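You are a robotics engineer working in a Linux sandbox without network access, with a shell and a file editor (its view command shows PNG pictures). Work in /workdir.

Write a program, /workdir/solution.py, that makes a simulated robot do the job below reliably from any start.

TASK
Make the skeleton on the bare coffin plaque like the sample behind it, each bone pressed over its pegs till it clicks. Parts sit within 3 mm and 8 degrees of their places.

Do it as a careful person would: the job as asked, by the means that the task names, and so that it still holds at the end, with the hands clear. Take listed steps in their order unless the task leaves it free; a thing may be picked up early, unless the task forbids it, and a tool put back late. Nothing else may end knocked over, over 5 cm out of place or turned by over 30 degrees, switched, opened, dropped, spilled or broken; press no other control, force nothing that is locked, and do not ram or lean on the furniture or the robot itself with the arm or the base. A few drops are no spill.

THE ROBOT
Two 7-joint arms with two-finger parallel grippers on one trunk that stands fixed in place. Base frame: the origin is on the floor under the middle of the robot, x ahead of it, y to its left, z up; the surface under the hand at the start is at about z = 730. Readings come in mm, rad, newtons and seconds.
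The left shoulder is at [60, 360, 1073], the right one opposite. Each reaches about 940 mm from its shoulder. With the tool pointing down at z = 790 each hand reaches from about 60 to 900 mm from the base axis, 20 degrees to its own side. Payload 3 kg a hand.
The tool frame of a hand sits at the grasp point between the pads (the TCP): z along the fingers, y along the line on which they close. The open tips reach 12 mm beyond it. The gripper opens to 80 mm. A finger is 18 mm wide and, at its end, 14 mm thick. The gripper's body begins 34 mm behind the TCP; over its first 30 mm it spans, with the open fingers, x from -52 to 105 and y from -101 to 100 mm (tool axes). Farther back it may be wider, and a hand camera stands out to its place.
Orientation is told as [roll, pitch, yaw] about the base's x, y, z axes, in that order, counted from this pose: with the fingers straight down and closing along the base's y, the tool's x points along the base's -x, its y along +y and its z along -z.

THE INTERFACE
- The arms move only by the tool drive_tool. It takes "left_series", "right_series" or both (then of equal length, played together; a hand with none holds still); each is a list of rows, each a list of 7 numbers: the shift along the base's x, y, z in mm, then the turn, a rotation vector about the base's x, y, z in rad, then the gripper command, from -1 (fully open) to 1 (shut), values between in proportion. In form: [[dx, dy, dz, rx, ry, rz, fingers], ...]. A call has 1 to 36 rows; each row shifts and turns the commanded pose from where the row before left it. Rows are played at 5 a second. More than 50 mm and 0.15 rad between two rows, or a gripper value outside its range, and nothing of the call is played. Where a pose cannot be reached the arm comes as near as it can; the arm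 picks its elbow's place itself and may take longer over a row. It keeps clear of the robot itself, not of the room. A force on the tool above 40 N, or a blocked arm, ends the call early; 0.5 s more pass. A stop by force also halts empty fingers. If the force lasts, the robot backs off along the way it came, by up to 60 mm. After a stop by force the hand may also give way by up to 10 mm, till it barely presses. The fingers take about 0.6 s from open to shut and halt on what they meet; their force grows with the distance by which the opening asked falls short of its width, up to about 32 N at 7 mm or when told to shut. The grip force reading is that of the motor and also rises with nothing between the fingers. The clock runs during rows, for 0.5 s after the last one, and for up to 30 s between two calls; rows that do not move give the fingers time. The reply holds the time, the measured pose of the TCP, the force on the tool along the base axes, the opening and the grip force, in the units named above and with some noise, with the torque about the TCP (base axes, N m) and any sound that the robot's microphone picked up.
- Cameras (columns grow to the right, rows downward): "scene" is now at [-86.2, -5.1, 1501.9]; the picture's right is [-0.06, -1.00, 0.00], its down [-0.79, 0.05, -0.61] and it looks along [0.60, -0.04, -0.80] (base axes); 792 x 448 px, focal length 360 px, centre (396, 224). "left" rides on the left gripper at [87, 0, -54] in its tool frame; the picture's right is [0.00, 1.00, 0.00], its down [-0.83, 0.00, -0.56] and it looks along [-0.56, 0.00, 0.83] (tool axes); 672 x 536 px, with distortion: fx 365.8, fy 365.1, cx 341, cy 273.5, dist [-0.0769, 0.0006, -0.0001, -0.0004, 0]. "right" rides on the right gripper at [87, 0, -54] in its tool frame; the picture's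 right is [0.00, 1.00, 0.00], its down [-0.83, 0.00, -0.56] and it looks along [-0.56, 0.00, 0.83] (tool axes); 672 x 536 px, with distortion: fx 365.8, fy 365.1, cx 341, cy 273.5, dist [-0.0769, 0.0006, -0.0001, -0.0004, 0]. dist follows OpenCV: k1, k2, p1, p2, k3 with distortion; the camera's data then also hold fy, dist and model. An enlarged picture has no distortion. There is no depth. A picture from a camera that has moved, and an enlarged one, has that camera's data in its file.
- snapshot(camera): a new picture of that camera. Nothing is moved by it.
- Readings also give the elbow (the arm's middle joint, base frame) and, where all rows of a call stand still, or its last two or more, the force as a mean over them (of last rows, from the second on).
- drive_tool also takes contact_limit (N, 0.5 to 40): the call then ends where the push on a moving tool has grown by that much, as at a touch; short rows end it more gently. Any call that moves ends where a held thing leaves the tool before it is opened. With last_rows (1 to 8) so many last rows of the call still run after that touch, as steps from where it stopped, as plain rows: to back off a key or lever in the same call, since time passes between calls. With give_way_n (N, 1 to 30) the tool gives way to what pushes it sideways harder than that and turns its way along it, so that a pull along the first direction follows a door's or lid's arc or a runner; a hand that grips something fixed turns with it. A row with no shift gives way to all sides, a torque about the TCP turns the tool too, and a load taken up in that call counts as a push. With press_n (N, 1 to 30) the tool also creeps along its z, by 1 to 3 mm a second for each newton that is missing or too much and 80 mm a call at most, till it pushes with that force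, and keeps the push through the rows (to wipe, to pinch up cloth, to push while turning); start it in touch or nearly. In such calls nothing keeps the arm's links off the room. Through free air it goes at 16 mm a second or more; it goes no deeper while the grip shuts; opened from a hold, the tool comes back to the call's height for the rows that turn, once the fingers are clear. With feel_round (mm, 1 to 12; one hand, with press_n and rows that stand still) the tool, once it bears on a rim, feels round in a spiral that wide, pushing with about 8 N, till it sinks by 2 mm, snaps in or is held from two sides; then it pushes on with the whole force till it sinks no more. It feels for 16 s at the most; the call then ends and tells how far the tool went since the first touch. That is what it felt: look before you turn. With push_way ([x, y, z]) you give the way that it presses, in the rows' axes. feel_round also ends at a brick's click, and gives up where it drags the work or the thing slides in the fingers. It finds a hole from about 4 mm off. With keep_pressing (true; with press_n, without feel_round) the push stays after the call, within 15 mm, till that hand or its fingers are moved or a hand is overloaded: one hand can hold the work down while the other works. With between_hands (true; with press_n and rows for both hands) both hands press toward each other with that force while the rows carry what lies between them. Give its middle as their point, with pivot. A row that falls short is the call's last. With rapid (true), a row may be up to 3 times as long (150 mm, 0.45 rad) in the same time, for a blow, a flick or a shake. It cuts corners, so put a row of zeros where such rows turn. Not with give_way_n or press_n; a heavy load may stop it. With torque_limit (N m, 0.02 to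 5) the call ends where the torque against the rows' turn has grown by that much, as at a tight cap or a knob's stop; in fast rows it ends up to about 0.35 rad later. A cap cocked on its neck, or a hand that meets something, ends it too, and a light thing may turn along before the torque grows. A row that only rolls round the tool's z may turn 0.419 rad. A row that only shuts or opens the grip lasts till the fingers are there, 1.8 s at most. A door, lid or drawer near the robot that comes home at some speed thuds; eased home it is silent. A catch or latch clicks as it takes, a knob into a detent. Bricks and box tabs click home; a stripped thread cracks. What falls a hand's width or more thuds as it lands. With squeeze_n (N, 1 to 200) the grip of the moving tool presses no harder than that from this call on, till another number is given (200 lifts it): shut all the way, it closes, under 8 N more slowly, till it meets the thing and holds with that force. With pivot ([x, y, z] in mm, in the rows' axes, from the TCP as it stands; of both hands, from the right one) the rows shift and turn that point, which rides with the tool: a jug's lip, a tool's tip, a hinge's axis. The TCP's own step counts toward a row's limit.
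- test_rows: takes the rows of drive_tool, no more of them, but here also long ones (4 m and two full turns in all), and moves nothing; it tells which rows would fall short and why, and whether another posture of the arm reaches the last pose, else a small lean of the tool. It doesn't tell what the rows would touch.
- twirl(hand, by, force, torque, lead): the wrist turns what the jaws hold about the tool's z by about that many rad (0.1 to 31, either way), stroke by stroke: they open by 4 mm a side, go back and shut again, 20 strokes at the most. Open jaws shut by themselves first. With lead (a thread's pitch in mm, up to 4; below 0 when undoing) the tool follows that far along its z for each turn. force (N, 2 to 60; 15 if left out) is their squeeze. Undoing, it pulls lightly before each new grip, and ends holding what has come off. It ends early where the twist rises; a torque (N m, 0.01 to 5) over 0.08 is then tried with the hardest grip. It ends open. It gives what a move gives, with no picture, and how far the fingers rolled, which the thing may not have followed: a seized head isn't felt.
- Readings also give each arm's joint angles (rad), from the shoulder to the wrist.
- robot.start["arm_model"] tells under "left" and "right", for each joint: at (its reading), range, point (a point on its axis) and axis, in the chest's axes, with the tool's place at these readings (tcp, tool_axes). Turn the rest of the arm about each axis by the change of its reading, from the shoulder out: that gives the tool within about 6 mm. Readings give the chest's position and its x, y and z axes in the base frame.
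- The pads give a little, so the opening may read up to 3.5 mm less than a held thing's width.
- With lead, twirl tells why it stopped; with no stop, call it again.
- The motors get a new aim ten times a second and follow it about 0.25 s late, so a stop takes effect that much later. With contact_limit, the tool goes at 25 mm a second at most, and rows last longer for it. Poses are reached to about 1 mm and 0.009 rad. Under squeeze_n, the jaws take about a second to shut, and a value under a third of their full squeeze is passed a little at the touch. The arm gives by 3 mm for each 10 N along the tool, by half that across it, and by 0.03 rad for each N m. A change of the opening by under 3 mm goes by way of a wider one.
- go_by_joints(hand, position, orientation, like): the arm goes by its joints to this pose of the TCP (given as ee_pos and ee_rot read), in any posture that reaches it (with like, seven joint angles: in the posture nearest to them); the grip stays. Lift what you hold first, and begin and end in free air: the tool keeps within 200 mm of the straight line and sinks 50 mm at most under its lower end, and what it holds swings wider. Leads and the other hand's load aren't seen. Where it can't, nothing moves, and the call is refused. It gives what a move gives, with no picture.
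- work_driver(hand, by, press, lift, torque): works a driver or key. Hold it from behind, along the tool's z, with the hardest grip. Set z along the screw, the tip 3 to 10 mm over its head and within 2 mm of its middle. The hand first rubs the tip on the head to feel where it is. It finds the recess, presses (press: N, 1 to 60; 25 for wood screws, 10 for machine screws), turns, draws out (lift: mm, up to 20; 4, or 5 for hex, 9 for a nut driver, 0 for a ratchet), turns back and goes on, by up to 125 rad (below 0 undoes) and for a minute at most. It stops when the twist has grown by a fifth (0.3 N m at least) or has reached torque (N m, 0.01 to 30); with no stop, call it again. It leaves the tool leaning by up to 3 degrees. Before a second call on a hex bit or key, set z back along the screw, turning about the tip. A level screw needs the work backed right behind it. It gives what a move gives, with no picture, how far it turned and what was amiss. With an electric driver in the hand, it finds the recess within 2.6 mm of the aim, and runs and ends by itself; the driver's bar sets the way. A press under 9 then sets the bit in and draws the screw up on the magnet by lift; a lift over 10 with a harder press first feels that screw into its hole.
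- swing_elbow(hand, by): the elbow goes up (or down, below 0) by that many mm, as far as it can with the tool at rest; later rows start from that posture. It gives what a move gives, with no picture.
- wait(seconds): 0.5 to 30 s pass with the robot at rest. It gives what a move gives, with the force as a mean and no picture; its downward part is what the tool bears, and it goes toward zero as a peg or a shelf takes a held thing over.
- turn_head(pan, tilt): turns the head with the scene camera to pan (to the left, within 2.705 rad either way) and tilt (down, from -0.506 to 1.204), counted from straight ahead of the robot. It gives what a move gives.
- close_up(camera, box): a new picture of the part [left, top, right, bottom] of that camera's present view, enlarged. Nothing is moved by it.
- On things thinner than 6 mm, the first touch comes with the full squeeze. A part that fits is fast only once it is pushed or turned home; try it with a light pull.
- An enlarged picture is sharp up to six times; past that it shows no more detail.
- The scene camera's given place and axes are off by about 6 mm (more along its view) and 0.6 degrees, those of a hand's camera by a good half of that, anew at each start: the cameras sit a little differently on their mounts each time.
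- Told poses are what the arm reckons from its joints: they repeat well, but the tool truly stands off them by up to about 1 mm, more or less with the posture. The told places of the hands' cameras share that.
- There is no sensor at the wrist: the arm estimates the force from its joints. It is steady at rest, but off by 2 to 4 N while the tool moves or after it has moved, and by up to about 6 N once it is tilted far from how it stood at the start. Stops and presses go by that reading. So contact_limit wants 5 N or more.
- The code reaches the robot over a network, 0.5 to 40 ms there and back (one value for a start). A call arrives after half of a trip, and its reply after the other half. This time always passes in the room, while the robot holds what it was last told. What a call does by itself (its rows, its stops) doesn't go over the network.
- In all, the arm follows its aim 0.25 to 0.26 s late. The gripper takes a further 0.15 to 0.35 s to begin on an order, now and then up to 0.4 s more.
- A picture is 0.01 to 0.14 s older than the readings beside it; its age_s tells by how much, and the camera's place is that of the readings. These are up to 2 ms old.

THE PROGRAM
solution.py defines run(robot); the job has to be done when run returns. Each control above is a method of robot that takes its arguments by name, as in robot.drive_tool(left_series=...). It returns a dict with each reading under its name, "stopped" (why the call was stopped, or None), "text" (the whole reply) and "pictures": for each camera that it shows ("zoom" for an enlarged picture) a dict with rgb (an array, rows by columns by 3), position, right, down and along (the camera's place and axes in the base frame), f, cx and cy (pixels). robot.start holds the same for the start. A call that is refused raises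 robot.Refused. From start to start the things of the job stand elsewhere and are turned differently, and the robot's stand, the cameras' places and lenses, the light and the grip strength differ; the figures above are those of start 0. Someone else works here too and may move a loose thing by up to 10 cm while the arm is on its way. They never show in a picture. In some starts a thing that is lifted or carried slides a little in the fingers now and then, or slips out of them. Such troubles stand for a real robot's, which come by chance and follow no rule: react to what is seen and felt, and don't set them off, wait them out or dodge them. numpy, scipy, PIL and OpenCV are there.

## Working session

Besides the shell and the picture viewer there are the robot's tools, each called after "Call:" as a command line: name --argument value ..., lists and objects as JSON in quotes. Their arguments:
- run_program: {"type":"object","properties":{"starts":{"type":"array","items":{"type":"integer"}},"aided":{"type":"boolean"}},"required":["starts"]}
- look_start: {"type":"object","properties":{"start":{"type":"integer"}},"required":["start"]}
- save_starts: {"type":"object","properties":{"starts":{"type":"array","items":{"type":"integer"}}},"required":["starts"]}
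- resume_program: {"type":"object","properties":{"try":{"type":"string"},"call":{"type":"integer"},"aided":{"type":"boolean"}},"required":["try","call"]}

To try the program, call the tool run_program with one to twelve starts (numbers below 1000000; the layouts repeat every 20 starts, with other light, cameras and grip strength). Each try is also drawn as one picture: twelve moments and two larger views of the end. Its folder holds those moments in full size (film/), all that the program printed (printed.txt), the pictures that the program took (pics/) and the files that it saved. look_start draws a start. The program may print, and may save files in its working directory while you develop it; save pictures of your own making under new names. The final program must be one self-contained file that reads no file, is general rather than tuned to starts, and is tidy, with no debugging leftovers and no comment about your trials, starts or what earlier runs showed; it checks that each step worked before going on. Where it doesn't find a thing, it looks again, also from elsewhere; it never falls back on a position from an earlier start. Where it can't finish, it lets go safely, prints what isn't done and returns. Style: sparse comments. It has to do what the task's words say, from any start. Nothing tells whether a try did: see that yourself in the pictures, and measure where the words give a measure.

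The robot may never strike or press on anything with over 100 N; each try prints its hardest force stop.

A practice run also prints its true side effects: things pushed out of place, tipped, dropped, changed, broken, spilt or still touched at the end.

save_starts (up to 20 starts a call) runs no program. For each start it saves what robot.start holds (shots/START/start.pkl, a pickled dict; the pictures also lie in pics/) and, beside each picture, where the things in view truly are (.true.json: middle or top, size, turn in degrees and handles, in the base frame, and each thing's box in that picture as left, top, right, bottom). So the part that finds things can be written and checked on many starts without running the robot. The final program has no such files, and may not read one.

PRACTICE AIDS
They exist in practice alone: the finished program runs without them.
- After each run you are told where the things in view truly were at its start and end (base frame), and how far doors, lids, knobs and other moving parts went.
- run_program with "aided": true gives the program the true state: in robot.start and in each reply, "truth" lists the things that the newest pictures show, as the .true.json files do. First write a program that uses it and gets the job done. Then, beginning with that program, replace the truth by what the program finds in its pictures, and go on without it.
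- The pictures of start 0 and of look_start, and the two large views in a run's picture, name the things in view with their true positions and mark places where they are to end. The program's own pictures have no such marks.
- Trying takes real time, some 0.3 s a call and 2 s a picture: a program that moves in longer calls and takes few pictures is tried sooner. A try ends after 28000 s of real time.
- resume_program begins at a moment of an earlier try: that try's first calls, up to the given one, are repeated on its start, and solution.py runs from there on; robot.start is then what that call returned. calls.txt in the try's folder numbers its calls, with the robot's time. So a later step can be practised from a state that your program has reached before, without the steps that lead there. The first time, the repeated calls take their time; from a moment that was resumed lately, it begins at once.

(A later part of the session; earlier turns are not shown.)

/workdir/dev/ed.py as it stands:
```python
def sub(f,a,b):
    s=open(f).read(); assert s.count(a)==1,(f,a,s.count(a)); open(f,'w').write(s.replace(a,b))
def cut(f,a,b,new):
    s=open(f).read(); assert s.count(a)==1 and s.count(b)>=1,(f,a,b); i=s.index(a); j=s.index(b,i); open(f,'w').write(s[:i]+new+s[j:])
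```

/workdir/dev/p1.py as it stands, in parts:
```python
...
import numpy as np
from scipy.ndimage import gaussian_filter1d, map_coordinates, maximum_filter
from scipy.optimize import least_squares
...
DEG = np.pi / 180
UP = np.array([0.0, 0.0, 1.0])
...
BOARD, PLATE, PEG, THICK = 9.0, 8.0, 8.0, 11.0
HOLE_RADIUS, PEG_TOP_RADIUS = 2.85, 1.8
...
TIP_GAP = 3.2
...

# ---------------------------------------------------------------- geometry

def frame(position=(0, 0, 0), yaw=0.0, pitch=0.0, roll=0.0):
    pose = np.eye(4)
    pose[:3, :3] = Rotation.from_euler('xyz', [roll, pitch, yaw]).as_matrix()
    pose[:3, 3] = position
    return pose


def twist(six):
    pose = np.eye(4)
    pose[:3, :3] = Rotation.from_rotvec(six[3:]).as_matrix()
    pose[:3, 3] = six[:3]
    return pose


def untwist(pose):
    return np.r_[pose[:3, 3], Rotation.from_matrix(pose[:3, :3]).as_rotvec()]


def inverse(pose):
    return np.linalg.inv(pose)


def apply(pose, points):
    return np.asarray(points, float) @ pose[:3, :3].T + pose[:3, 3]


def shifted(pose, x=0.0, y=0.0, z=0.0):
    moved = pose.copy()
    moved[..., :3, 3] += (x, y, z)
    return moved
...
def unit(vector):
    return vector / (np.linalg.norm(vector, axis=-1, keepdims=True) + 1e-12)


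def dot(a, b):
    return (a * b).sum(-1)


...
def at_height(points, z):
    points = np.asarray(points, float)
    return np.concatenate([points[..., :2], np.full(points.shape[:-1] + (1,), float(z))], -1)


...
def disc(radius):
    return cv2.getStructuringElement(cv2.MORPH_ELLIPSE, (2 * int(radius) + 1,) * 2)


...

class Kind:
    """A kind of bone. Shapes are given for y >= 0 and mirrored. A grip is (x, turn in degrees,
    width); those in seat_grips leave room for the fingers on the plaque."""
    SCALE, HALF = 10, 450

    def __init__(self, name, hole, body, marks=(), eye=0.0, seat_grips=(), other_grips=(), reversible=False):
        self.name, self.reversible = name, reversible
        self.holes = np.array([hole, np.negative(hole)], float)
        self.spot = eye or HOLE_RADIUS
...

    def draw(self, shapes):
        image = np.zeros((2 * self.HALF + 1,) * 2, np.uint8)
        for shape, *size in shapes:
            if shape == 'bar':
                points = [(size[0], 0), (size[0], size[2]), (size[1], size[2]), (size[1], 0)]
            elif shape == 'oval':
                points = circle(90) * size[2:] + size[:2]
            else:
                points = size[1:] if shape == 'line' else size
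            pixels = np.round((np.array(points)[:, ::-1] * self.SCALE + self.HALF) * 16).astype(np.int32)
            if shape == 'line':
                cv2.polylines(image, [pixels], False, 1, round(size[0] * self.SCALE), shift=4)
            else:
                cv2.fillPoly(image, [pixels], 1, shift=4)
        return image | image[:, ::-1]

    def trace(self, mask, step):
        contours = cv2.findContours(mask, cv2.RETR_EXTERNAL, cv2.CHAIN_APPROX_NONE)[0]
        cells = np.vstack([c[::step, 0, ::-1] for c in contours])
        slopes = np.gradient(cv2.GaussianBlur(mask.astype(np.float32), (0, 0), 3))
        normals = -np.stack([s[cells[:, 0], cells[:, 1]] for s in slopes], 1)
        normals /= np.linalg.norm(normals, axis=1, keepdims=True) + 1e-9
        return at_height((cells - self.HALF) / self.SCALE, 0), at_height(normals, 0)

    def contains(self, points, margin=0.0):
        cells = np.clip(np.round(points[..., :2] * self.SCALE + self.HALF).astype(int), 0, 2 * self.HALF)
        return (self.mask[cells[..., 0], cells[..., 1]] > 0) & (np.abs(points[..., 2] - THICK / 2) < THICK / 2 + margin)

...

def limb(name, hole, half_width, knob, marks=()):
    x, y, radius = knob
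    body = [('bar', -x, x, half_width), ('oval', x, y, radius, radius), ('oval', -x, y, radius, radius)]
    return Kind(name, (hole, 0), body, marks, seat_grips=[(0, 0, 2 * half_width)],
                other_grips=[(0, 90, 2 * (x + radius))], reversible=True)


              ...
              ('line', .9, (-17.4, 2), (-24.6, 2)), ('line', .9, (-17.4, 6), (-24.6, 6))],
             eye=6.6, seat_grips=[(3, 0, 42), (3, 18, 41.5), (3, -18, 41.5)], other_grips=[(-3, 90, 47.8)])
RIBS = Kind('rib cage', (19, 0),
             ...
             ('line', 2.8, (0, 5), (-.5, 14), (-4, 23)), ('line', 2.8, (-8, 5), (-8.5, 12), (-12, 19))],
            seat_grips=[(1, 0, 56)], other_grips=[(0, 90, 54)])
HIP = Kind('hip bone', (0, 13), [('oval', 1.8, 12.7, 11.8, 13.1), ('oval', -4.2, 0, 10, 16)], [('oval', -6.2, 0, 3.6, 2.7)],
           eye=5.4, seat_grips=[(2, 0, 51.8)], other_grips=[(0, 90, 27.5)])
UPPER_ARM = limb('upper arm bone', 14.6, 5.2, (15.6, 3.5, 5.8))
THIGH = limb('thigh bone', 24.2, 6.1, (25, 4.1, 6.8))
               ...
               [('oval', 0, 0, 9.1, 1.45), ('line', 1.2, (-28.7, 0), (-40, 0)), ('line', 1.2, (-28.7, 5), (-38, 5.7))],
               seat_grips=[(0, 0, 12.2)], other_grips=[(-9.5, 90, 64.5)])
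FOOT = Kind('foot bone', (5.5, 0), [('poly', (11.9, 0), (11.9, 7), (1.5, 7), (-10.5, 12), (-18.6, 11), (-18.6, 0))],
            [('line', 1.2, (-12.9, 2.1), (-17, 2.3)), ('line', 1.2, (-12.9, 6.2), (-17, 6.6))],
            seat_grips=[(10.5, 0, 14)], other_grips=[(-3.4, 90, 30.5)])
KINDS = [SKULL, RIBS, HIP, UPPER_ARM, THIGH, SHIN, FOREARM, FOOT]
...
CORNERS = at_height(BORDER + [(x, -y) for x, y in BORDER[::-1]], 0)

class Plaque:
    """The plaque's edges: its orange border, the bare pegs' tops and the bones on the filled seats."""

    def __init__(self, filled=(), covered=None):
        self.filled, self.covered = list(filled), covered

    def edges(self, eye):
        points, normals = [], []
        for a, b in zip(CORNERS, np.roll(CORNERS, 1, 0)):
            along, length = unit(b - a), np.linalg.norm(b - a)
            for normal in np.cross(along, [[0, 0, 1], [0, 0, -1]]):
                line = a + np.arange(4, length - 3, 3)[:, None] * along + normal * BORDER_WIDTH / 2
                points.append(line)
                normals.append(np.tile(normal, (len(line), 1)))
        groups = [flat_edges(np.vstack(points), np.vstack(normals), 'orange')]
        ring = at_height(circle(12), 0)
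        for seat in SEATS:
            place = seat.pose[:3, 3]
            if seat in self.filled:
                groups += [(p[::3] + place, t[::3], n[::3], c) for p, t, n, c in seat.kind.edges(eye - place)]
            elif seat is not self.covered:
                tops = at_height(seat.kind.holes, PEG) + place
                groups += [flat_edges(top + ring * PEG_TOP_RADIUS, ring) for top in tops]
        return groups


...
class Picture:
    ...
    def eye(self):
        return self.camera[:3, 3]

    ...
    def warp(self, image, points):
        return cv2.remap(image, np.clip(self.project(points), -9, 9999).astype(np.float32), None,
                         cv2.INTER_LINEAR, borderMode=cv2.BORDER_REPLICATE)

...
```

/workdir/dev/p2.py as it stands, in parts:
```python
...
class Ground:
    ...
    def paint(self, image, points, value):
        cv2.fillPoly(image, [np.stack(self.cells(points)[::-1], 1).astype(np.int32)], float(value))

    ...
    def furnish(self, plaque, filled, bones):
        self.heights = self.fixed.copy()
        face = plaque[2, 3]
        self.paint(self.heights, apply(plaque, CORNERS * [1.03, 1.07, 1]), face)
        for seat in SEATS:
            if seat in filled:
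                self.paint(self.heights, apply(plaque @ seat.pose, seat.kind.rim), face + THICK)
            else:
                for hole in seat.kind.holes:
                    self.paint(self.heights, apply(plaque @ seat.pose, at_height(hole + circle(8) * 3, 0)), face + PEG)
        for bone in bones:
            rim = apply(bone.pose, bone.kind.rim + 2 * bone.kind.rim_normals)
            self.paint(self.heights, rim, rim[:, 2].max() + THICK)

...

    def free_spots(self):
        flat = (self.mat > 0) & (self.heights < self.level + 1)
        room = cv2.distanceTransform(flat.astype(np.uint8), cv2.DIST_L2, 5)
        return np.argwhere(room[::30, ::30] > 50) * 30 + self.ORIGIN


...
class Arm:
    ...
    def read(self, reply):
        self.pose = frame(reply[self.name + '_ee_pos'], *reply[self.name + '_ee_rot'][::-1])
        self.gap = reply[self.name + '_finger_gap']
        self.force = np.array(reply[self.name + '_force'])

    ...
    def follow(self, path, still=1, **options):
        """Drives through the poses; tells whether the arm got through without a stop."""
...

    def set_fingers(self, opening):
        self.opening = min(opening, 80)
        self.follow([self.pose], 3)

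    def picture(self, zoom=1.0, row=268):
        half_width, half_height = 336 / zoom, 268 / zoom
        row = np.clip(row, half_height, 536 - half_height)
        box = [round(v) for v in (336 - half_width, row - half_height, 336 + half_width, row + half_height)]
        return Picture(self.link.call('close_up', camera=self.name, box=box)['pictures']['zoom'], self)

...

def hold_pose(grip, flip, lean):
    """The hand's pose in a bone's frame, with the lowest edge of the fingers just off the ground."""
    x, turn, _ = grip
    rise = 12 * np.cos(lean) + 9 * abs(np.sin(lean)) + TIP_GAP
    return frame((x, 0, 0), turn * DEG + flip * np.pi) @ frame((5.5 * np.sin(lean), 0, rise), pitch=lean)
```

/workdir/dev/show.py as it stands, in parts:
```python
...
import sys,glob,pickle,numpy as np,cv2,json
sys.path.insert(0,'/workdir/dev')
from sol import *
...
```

View /tmp/show.png

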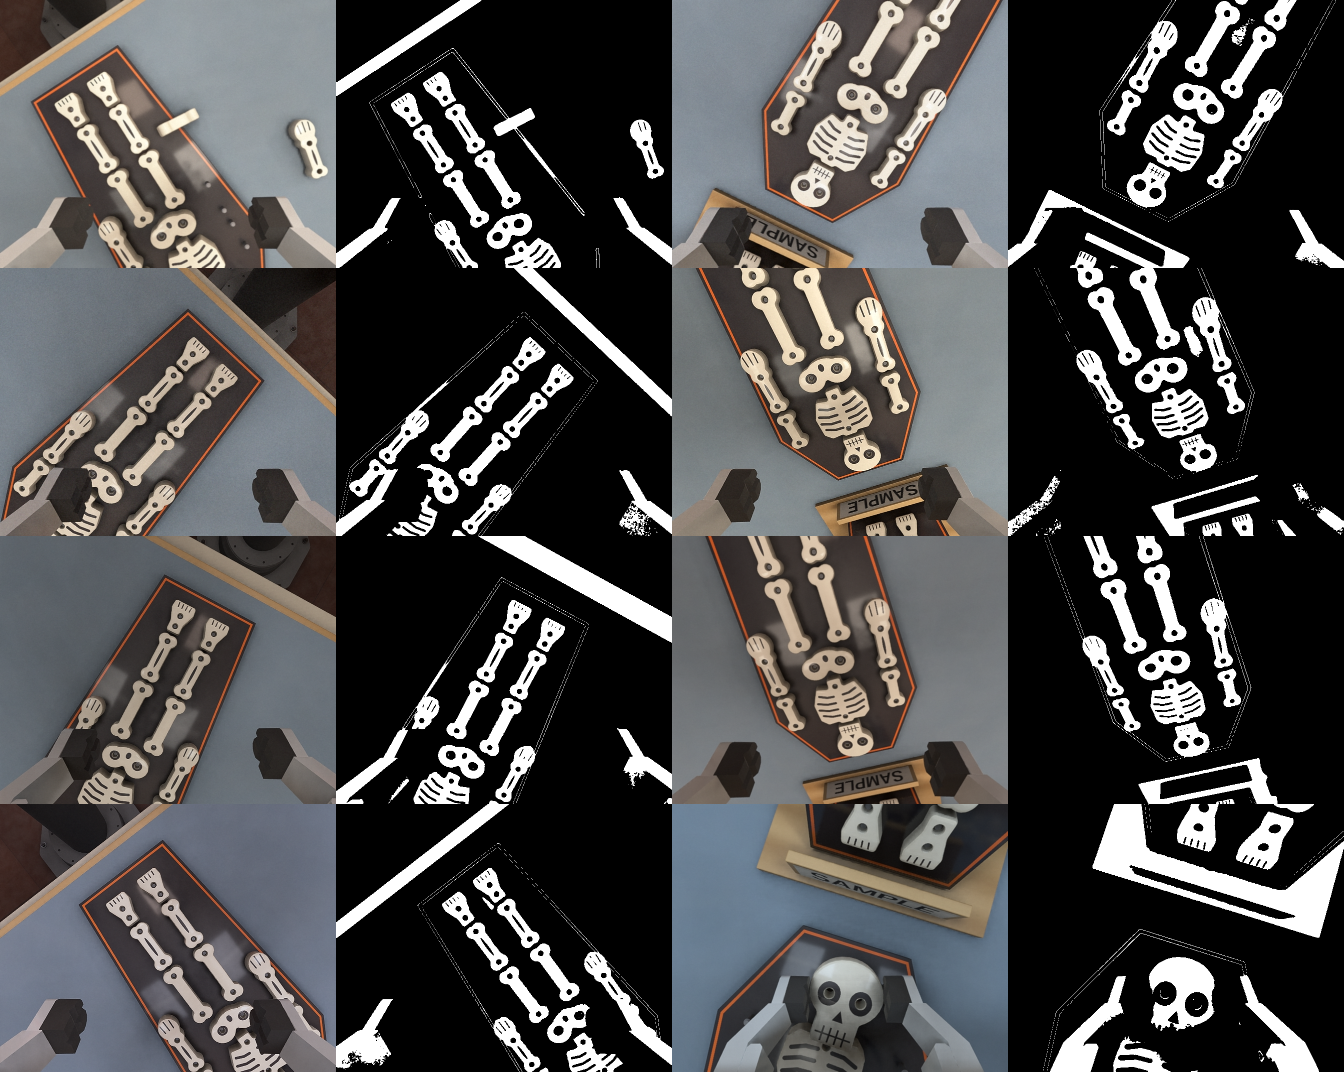

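```bash
cd /workdir; for r in 011_start26 011_start29 011_start35; do echo == $r; grep -n -B5 -A4 '!! .*\(force\|40 N\)' runs/$r/log.txt | cut -c1-220 | grep -v 'fit sight' | head -14; done; grep TRIAL runs/012_start26/log.txt | cut -c8-150
```

```text
== 011_start26
199- 385.8   PRESSED left shin bone True 11 11
200- 385.8 -- call 297
201- 385.8 PLAN left upper arm bone [452.08 142.52 739.4   15.03] 0.0 ('left', (0, 0, 10.4), 0, 30) seat
204: 391.9    !! left stopped in row 1 (left hand): the force on the tool passed its limit at 40 N (the readings are from after the  [453.3 145.1 758.5] [1.1 3.6 1.7] 9.0
205- 391.9       fit view_held upper arm bone #74 0.87 86 [ 1.31 -0.45 -0.01  0.    0.04  0.03]
206- 393.5   pick True gap 8.6 of 10.4
207- 395.6       fit view_held upper arm bone #75 0.60 88 [-0.59 -0.28 -0.21 -0.05 -0.08 -0.23]
208- 395.6       fit track_plaque plaque #75 0.72 702 [ 0.66 -0.63  0.37 -0.28 -0.3   0.1 ]
== 011_start29
189- 392.7   PRESSED right thigh bone True 4 4
190- 392.7 -- call 323
191- 392.7 PLAN right foot bone [ 582.64 -165.52  738.89  -14.84] 0.0 ('right', (10.5, 0, 14), 0, 30) seat
194: 403.2    !! right stopped in row 1 (right hand): the force on the tool passed its limit at 40 N (the readings are from after the [ 597.1 -169.2  759.8] [-0.1 -0.1  3.3] 0.0
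195- 406.6   pick False gap 31.8 of 14
198- 406.6 -- call 333
== 011_start35
201- 373.7   PRESSED right shin bone True 5 5
202- 373.7 -- call 245
203- 373.7 PLAN right upper arm bone [ 824.95 -137.41  739.8   150.82] 0.7 ('right', (0, 0, 10.4), 0, 30) seat
206: 384.1    !! right stopped in row 1 (right hand): the force on the tool passed its limit at 40 N (the readings are from after the [ 822.7 -138.   758.4] [-1.3 -2.7  1.1] 9.3
207- 384.1       fit view_held upper arm bone #65 0.85 91 [ 0.41 -0.16  0.07  0.03 -0.26  0.88]
208- 385.6   pick True gap 9.3 of 10.4
209- 387.4       fit view_held upper arm bone #66 0.84 103 [-0.75 -0.37  0.13  0.04 -0.38 -0.68]
210- 387.4       fit track_plaque plaque #66 0.75 659 [ 1.12 -0.7   0.3  -0.01 -0.31 -0.32]
TRIAL upper -3 0 30 3.2 200 ok dF 5 gap 9.0 9.0 [ 0.2  0.2 -0.7] True [-0.8 -0.9  0.4  0.3 -0.   2.2]
TRIAL upper 3 0 30 3.2 200 ok dF -1 gap 9.0 9.0 [-0.4  1.2 -0.9] True [ 2.7  1.3  0.4 -0.   0.1  0.3]
TRIAL upper -1.5 0 30 3.2 200 ok dF 3 gap 9.0 9.0 [-0.7 -0.1 -0.3] True [-0.1 -1.1  0.5 -0.   0.1  2.2]
TRIAL upper 1.5 0 30 3.2 200 ok dF 4 gap 9.4 9.4 [-0.2 -0.1 -0.9] True [ 1.5 -0.1  0.5  0.2 -0.4  0.4]
TRIAL upper 0 0 30 3.2 200 ok dF 1 gap 9.4 9.2 [-0.1  0.1 -0.3] True [-0.  -0.1  0.5 -0.   0.   1. ]
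TRIAL upper -3 0 30 4.6 200 ok dF 2 gap 8.8 8.8 [ 0.3  0.4 -0.1] True [-0.6  0.2  0.3  0.2  0.6  0.3]
TRIAL upper 3 0 30 4.6 200 ok dF -0 gap 9.0 9.0 [ 0.  -0.2 -0.3] True [ 3.2 -0.2  0.1  0.6  0.7  2.1]
TRIAL upper -1.5 0 30 4.6 200 ok dF -1 gap 9.0 9.0 [ 0.2  0.  -0.1] True [-0.5  0.1  0.4 -0.4  0.2  2.3]
TRIAL upper 1.5 0 30 4.6 200 ok dF 0 gap 9.0 9.0 [ 0.2  0.  -0.1] True [ 1.8 -0.4  0.5  0.1  1.5  2.3]
TRIAL upper 0 0 30 4.6 200 ok dF 1 gap 9.0 9.0 [-0.3  0.1 -0.2] True [-0.5 -0.1 -0.1  0.1 -0.1  0.4]
TRIAL upper -3 0 30 3.2 15 ok dF 2 gap 9.2 9.2 [-0.6  0.1 -0.1] True [-0.8 -0.3  0.5  0.   0.7  0.8]
TRIAL upper 3 0 30 3.2 15 ok dF 3 gap 9.4 9.4 [ 0.3  0.  -0.2] True [ 3.4 -0.1 -0.   0.1  0.5  0.6]
TRIAL upper -1.5 0 30 3.2 15 ok dF 4 gap 9.2 9.2 [-0.2  0.2  0.3] True [-0.3 -0.2 -0.   0.1  0.1  1.1]
TRIAL upper 1.5 0 30 3.2 15 ok dF -2 gap 9.2 9.2 [-0.1 -0.1  0.8] True [ 2.1 -0.4  0.2 -0.2  0.4  1.5]
TRIAL upper 0 0 30 3.2 15 ok dF 3 gap 9.2 9.2 [-0.2 -0.2  0.2] True [ 0.1 -0.4  0.   0.3  0.1  0.8]
TRIAL foot  9 0 30 3.2 200 ok dF 0 gap 13.0 13.0 [-0.  -0.1 -0.1] True [-1.1 -0.6 -0.1  0.1  0.7  0. ]
TRIAL foot  10.5 0 30 3.2 200 ok dF 1 gap 12.6 12.6 [-0.2 -0.2  0.2] True [-1.3 -0.7 -0.4  0.1  1.7  0.7]
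TRIAL foot  12 0 30 3.2 200 ok dF -1 gap 12.6 12.6 [-0.4 -0.3  0.1] True [-2.  -0.6  0.3 -0.1  2.1 -0.4]
TRIAL foot  9 0 15 2.5 200 ok dF 0 gap 13.0 13.0 [0.1 0.4 0.3] True [-3.2 -0.2  0.5 -0.   0.3  3.5]
TRIAL foot  10.5 0 15 2.5 200 ok dF 0 gap 13.2 13.2 [ 0.2  0.7 -0.8] True [-1.4  0.4  0.1  0.  -0.   2. ]
TRIAL foot  12 0 15 2.5 200 ok dF -1 gap 13.2 13.2 [ 0.1  0.7 -0.5] True [-1.   0.1  0.7  0.3 -0.1  3.4]
TRIAL foot  9.5 180 30 3.2 200 ok dF -0 gap 13.7 13.7 [0.4 0.2 0.1] True [-0.4 -1.   0.1 -0.1 -0.1  0.6]
TRIAL foot  11.5 180 30 3.2 200 ok dF 0 gap 13.2 13.2 [-0.2 -0.3  0.4] True [-0.4 -1.6  0.3 -0.2  0.3  2.3]
TRIAL foot  13 180 30 3.2 200 ok dF 1 gap 13.2 13.2 [0.2 0.3 0.6] True [-1.1 -1.7  1.  -0.1  1.6  1.9]
```

```bash
cd /workdir; cp -r dev /workdir/dev_bak1; cat > /tmp/e.py <<'E'
import sys; sys.path.insert(0,'/workdir/dev')
from ed import *
f='/workdir/dev/p1.py'
cut(f,'def twist(six):','def untwist','''def twist(six):
    pose = np.zeros(six.shape[:-1] + (1, 1)) + np.eye(4)
    pose[..., :3, :3] = Rotation.from_rotvec(six[..., 3:]).as_matrix()
    pose[..., :3, 3] = six[..., :3]
    return pose


''')
sub(f,'''    return np.asarray(points, float) @ pose[:3, :3].T + pose[:3, 3]
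''','''    return np.asarray(points, float) @ pose[:3, :3].T + pose[:3, 3]


def apply_each(poses, points):
    return points @ np.swapaxes(poses[..., :3, :3], -1, -2) + poses[..., None, :3, 3]
''')
cut(f,'class Kind:','    def draw(','''# The fingers close through (x, 0), along y after a turn and a roll in degrees; lift keeps them higher.
Grip = namedtuple('Grip', 'x turn width roll lift', defaults=(0, 0))
REVERSE = frame((0, 0, THICK), roll=np.pi)


class Kind:
    """A kind of bone. Shapes are given for y >= 0 and mirrored. The grips in seat_grips leave room
    for the fingers on the plaque."""
    SCALE, HALF = 10, 450

    def __init__(self, name, hole, body, marks=(), eye=0.0, seat_grips=(), cross_grip=None, reversible=False):
        self.name, self.reversible = name, reversible
        self.holes = np.array([hole, np.negative(hole)], float)
        self.spot = eye or HOLE_RADIUS
        self.mask = (cv2.GaussianBlur(self.draw(body).astype(np.float32), (0, 0), 5) > .5).astype(np.uint8)
        self.rim, self.rim_normals = self.trace(self.mask, 10)
        dark = self.draw([('oval', x, y, self.spot, self.spot) for x, y in self.holes] + list(marks))
        self.marks, outward = self.trace(dark, 7)
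        self.mark_normals = -outward
        bores = self.draw([('oval', x, y, HOLE_RADIUS + 0.5, HOLE_RADIUS + 0.5) for x, y in self.holes])
        self.ink = self.points_in(dark > bores, 0.3, 0.5, THICK)
        self.blank = self.points_in(self.mask > dark, 1.2, 1.0, THICK)
        self.corners = np.vstack([self.rim, at_height(self.rim, THICK)])
        self.middle = (self.corners.min(0) + self.corners.max(0)) / 2
        inset = (self.rim - self.rim_normals)[::4]
        self.body = np.vstack([at_height(inset, 1), at_height(inset, THICK - 1), self.points_in(self.mask, 2, 3, THICK / 2)])
        self.seat_grips = list(seat_grips)
        self.grips = self.seat_grips + [cross_grip, Grip(self.middle[0], 0, THICK, roll=90)]

''')
sub(f,'''    def contains(self, points''','''    def points_in(self, mask, inset, pitch, z):
        step = round(pitch * self.SCALE)
        cells = np.argwhere(cv2.erode(mask.astype(np.uint8), disc(inset * self.SCALE))[::step, ::step]) * step
        return at_height((cells - self.HALF) / self.SCALE, z)

    def bottom(self, pose):
        return apply(pose, self.corners)[:, 2].min()

    def contains(self, points''')
cut(f,'def limb(','SKULL =','''def limb(name, hole, half_width, knob, marks=(), lift=0.0):
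    x, y, radius = knob
    body = [('bar', -x, x, half_width), ('oval', x, y, radius, radius), ('oval', -x, y, radius, radius)]
    return Kind(name, (hole, 0), body, marks, seat_grips=[Grip(0, 0, 2 * half_width, lift=lift)],
                cross_grip=Grip(0, 90, 2 * (x + radius)), reversible=True)


''')
sub(f,"eye=6.6, seat_grips=[(3, 0, 42), (3, 18, 41.5), (3, -18, 41.5)], other_grips=[(-3, 90, 47.8)])","eye=6.6, seat_grips=[Grip(3, turn, 41.8) for turn in (0, 18, -18)], cross_grip=Grip(-3, 90, 47.8))")
sub(f,"seat_grips=[(1, 0, 56)], other_grips=[(0, 90, 54)])","seat_grips=[Grip(1, 0, 56)], cross_grip=Grip(0, 90, 54))")
sub(f,"seat_grips=[(2, 0, 51.8)], other_grips=[(0, 90, 27.5)])","seat_grips=[Grip(2, 0, 51.8)], cross_grip=Grip(0, 90, 27.5))")
sub(f,"5.2, (15.6, 3.5, 5.8))","5.2, (15.6, 3.5, 5.8), lift=1.2)")
sub(f,"seat_grips=[(0, 0, 12.2)], other_grips=[(-9.5, 90, 64.5)])","seat_grips=[Grip(0, 0, 12.2)], cross_grip=Grip(-9.5, 90, 64.5))")
sub(f,"seat_grips=[(10.5, 0, 14)], other_grips=[(-3.4, 90, 30.5)])","seat_grips=[Grip(9.5, 0, 14)], cross_grip=Grip(-3.4, 90, 30.5))")
sub(f,'''class Plaque:
''','''def within_border(points, margin):
    inward = np.cross(UP, unit(np.roll(CORNERS, 1, 0) - CORNERS))
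    return (dot(points[:, None] - CORNERS, inward * np.sign(dot(-CORNERS, inward))[:, None]) > -margin).all(1)


class Plaque:
''')
s=open(f).read()
s+='''

def marked_side_up(pictures, kind, pose):
    """Of a pose and its reverse, the one that puts the bone's marks where the pictures show them."""
    def support(option):
        total = 0.01 * option[2, 2]
        for picture in pictures:
            if len(kind.ink) and unit(apply(inverse(option), picture.eye))[2] > 0.3:
                ink, blank = (picture.warp(picture.channels['tone'], apply(option, points)[None])
                              for points in (kind.ink, kind.blank))
                total += np.median(blank) - ink.mean() - 0.1
        return total

    return max((pose, pose @ REVERSE), key=support)


def fill_volume(kind, grid, volume):
    """Distinct poses in which the bone takes in the most of the volume's values, by a random search."""
    random = np.random.default_rng(0)
    body, origin, pitch = kind.body - kind.middle, grid[0, 0, 0], grid[1, 1, 1] - grid[0, 0, 0]

    def worth(poses):
        cells = np.moveaxis((apply_each(poses, body) - origin) / pitch, -1, 0)
        return map_coordinates(volume, cells, order=1, cval=-1).mean(1)

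    smooth = gaussian_filter(volume, 3 / pitch)
    places = random.choice(grid[smooth >= smooth.max() - 0.35], 3000)
    poses = twist(np.c_[places, Rotation.from_quat(random.normal(size=(3000, 4))).as_rotvec()])
    scores = worth(poses)
    for step, keep in zip(np.geomspace(1, 0.06, 70), np.geomspace(3000, 60, 70).astype(int)):
        trials = poses @ twist(random.normal(size=(len(poses), 6)) * [5, 5, 5, .4, .4, .4] * step)
        values = worth(trials)
        poses[values > scores] = trials[values > scores]
        scores = np.maximum(scores, values)
        best = np.argsort(-scores)[:keep]
        poses, scores = poses[best], scores[best]
    distinct = []
    for pose in poses[scores > 0] @ frame(-kind.middle):
        if all(kind.contains(apply(inverse(other) @ pose, kind.body)).mean() < 0.85 for other in distinct):
            distinct.append(pose)
    return distinct[:5]
'''
s=s.replace("from scipy.ndimage import gaussian_filter1d,","from scipy.ndimage import gaussian_filter, gaussian_filter1d,")
open(f,'w').write(s)

f='/workdir/dev/p2.py'
cut(f,'''            rim = apply(bone.pose, bone.kind.rim + 2''','    def free_spots','''            rim = bone.kind.rim + 2 * bone.kind.rim_normals
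            corners = apply(bone.pose, np.vstack([rim, at_height(rim, THICK)]))
            hull = cv2.convexHull(corners[:, :2].astype(np.float32))[:, 0]
            self.paint(self.heights, hull, corners[:, 2].max())

    def overlap(self, poses, points):
        """How deep the lowest of the hand's points lies in the map, for each pose."""
        world = apply_each(poses, points)
        return np.maximum((self.heights[self.cells(world)] - world[..., 2]).max(-1), 0)

''')
cut(f,'    def free_spots','\n\n# ------','''    def free_spots(self, room=50, pitch=30):
        flat = (self.mat > 0) & (self.heights < self.level + 1)
        clear = cv2.distanceTransform(flat.astype(np.uint8), cv2.DIST_L2, 5) > room
        return at_height(np.argwhere(clear[::pitch, ::pitch]) * pitch + self.ORIGIN, self.level)
''')
cut(f,'def hold_pose(','\n\n' if False else '    return frame((x, 0, 0), turn * DEG + flip','''def hold_pose(pose, grip, flip, lean):
    """The hand's pose in the frame of a bone that lies at pose. For a bone that lies flat, the
    lowest edge of the fingers is just off the ground."""
    line = pose @ frame((grip.x, 0, THICK / 2), grip.turn * DEG, roll=grip.roll * DEG) @ frame(yaw=flip * np.pi)
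    x, y, z = line[:3, 1]
    upright = frame(line[:3, 3], np.arctan2(-x, y), roll=np.clip(z, -0.15, 0.15))
    rise = 12 * np.cos(lean) + 9 * abs(np.sin(lean)) + TIP_GAP + grip.lift - THICK / 2
    return inverse(pose) @ upright @ frame((5.5 * np.sin(lean), 0, rise), pitch=lean)
@@''')
s=open(f).read(); s=s[:s.index('@@')]; open(f,'w').write(s)
sub(f,'''    def picture(self, zoom''','''    def grasp(self, width):
        """Meets the bone lightly, so that it centres itself, before the full squeeze."""
        self.set_fingers(width - 2, 1)
        self.set_fingers(0, 2)

    def picture(self, zoom''')
sub(f,'''    def set_fingers(self, opening):
        self.opening = min(opening, 80)
        self.follow([self.pose], 3)''','''    def set_fingers(self, opening, still=3):
        self.opening = min(opening, 80)
        self.follow([self.pose], still)''')
E
python3 /tmp/e.py; tail -25 dev/p2.py
```

```text
        box = [round(v) for v in (336 - half_width, row - half_height, 336 + half_width, row + half_height)]
        return Picture(self.link.call('close_up', camera=self.name, box=box)['pictures']['zoom'], self)

    def bearing(self, point):
        return np.arctan2(point[1] - self.shoulder[1], point[0] - self.shoulder[0])


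def viewpoint(target, distance, yaw, lean):
    """The hand's pose whose camera looks at target from this distance."""
    return frame(target, yaw, lean) @ frame(np.array([-0.562, 0, 0.827]) * distance + [87, 0, -54])


def tips_at(point, yaw, lean):
    """The hand's pose whose fingers have their lowest edge at point."""
    return frame(point, yaw, lean) @ frame((-9 * np.sign(lean), 0, 12))


def hold_pose(pose, grip, flip, lean):
    """The hand's pose in the frame of a bone that lies at pose. For a bone that lies flat, the
    lowest edge of the fingers is just off the ground."""
    line = pose @ frame((grip.x, 0, THICK / 2), grip.turn * DEG, roll=grip.roll * DEG) @ frame(yaw=flip * np.pi)
    x, y, z = line[:3, 1]
    upright = frame(line[:3, 3], np.arctan2(-x, y), roll=np.clip(z, -0.15, 0.15))
    rise = 12 * np.cos(lean) + 9 * abs(np.sin(lean)) + TIP_GAP + grip.lift - THICK / 2
    return inverse(pose) @ upright @ frame((5.5 * np.sin(lean), 0, rise), pitch=lean)
```

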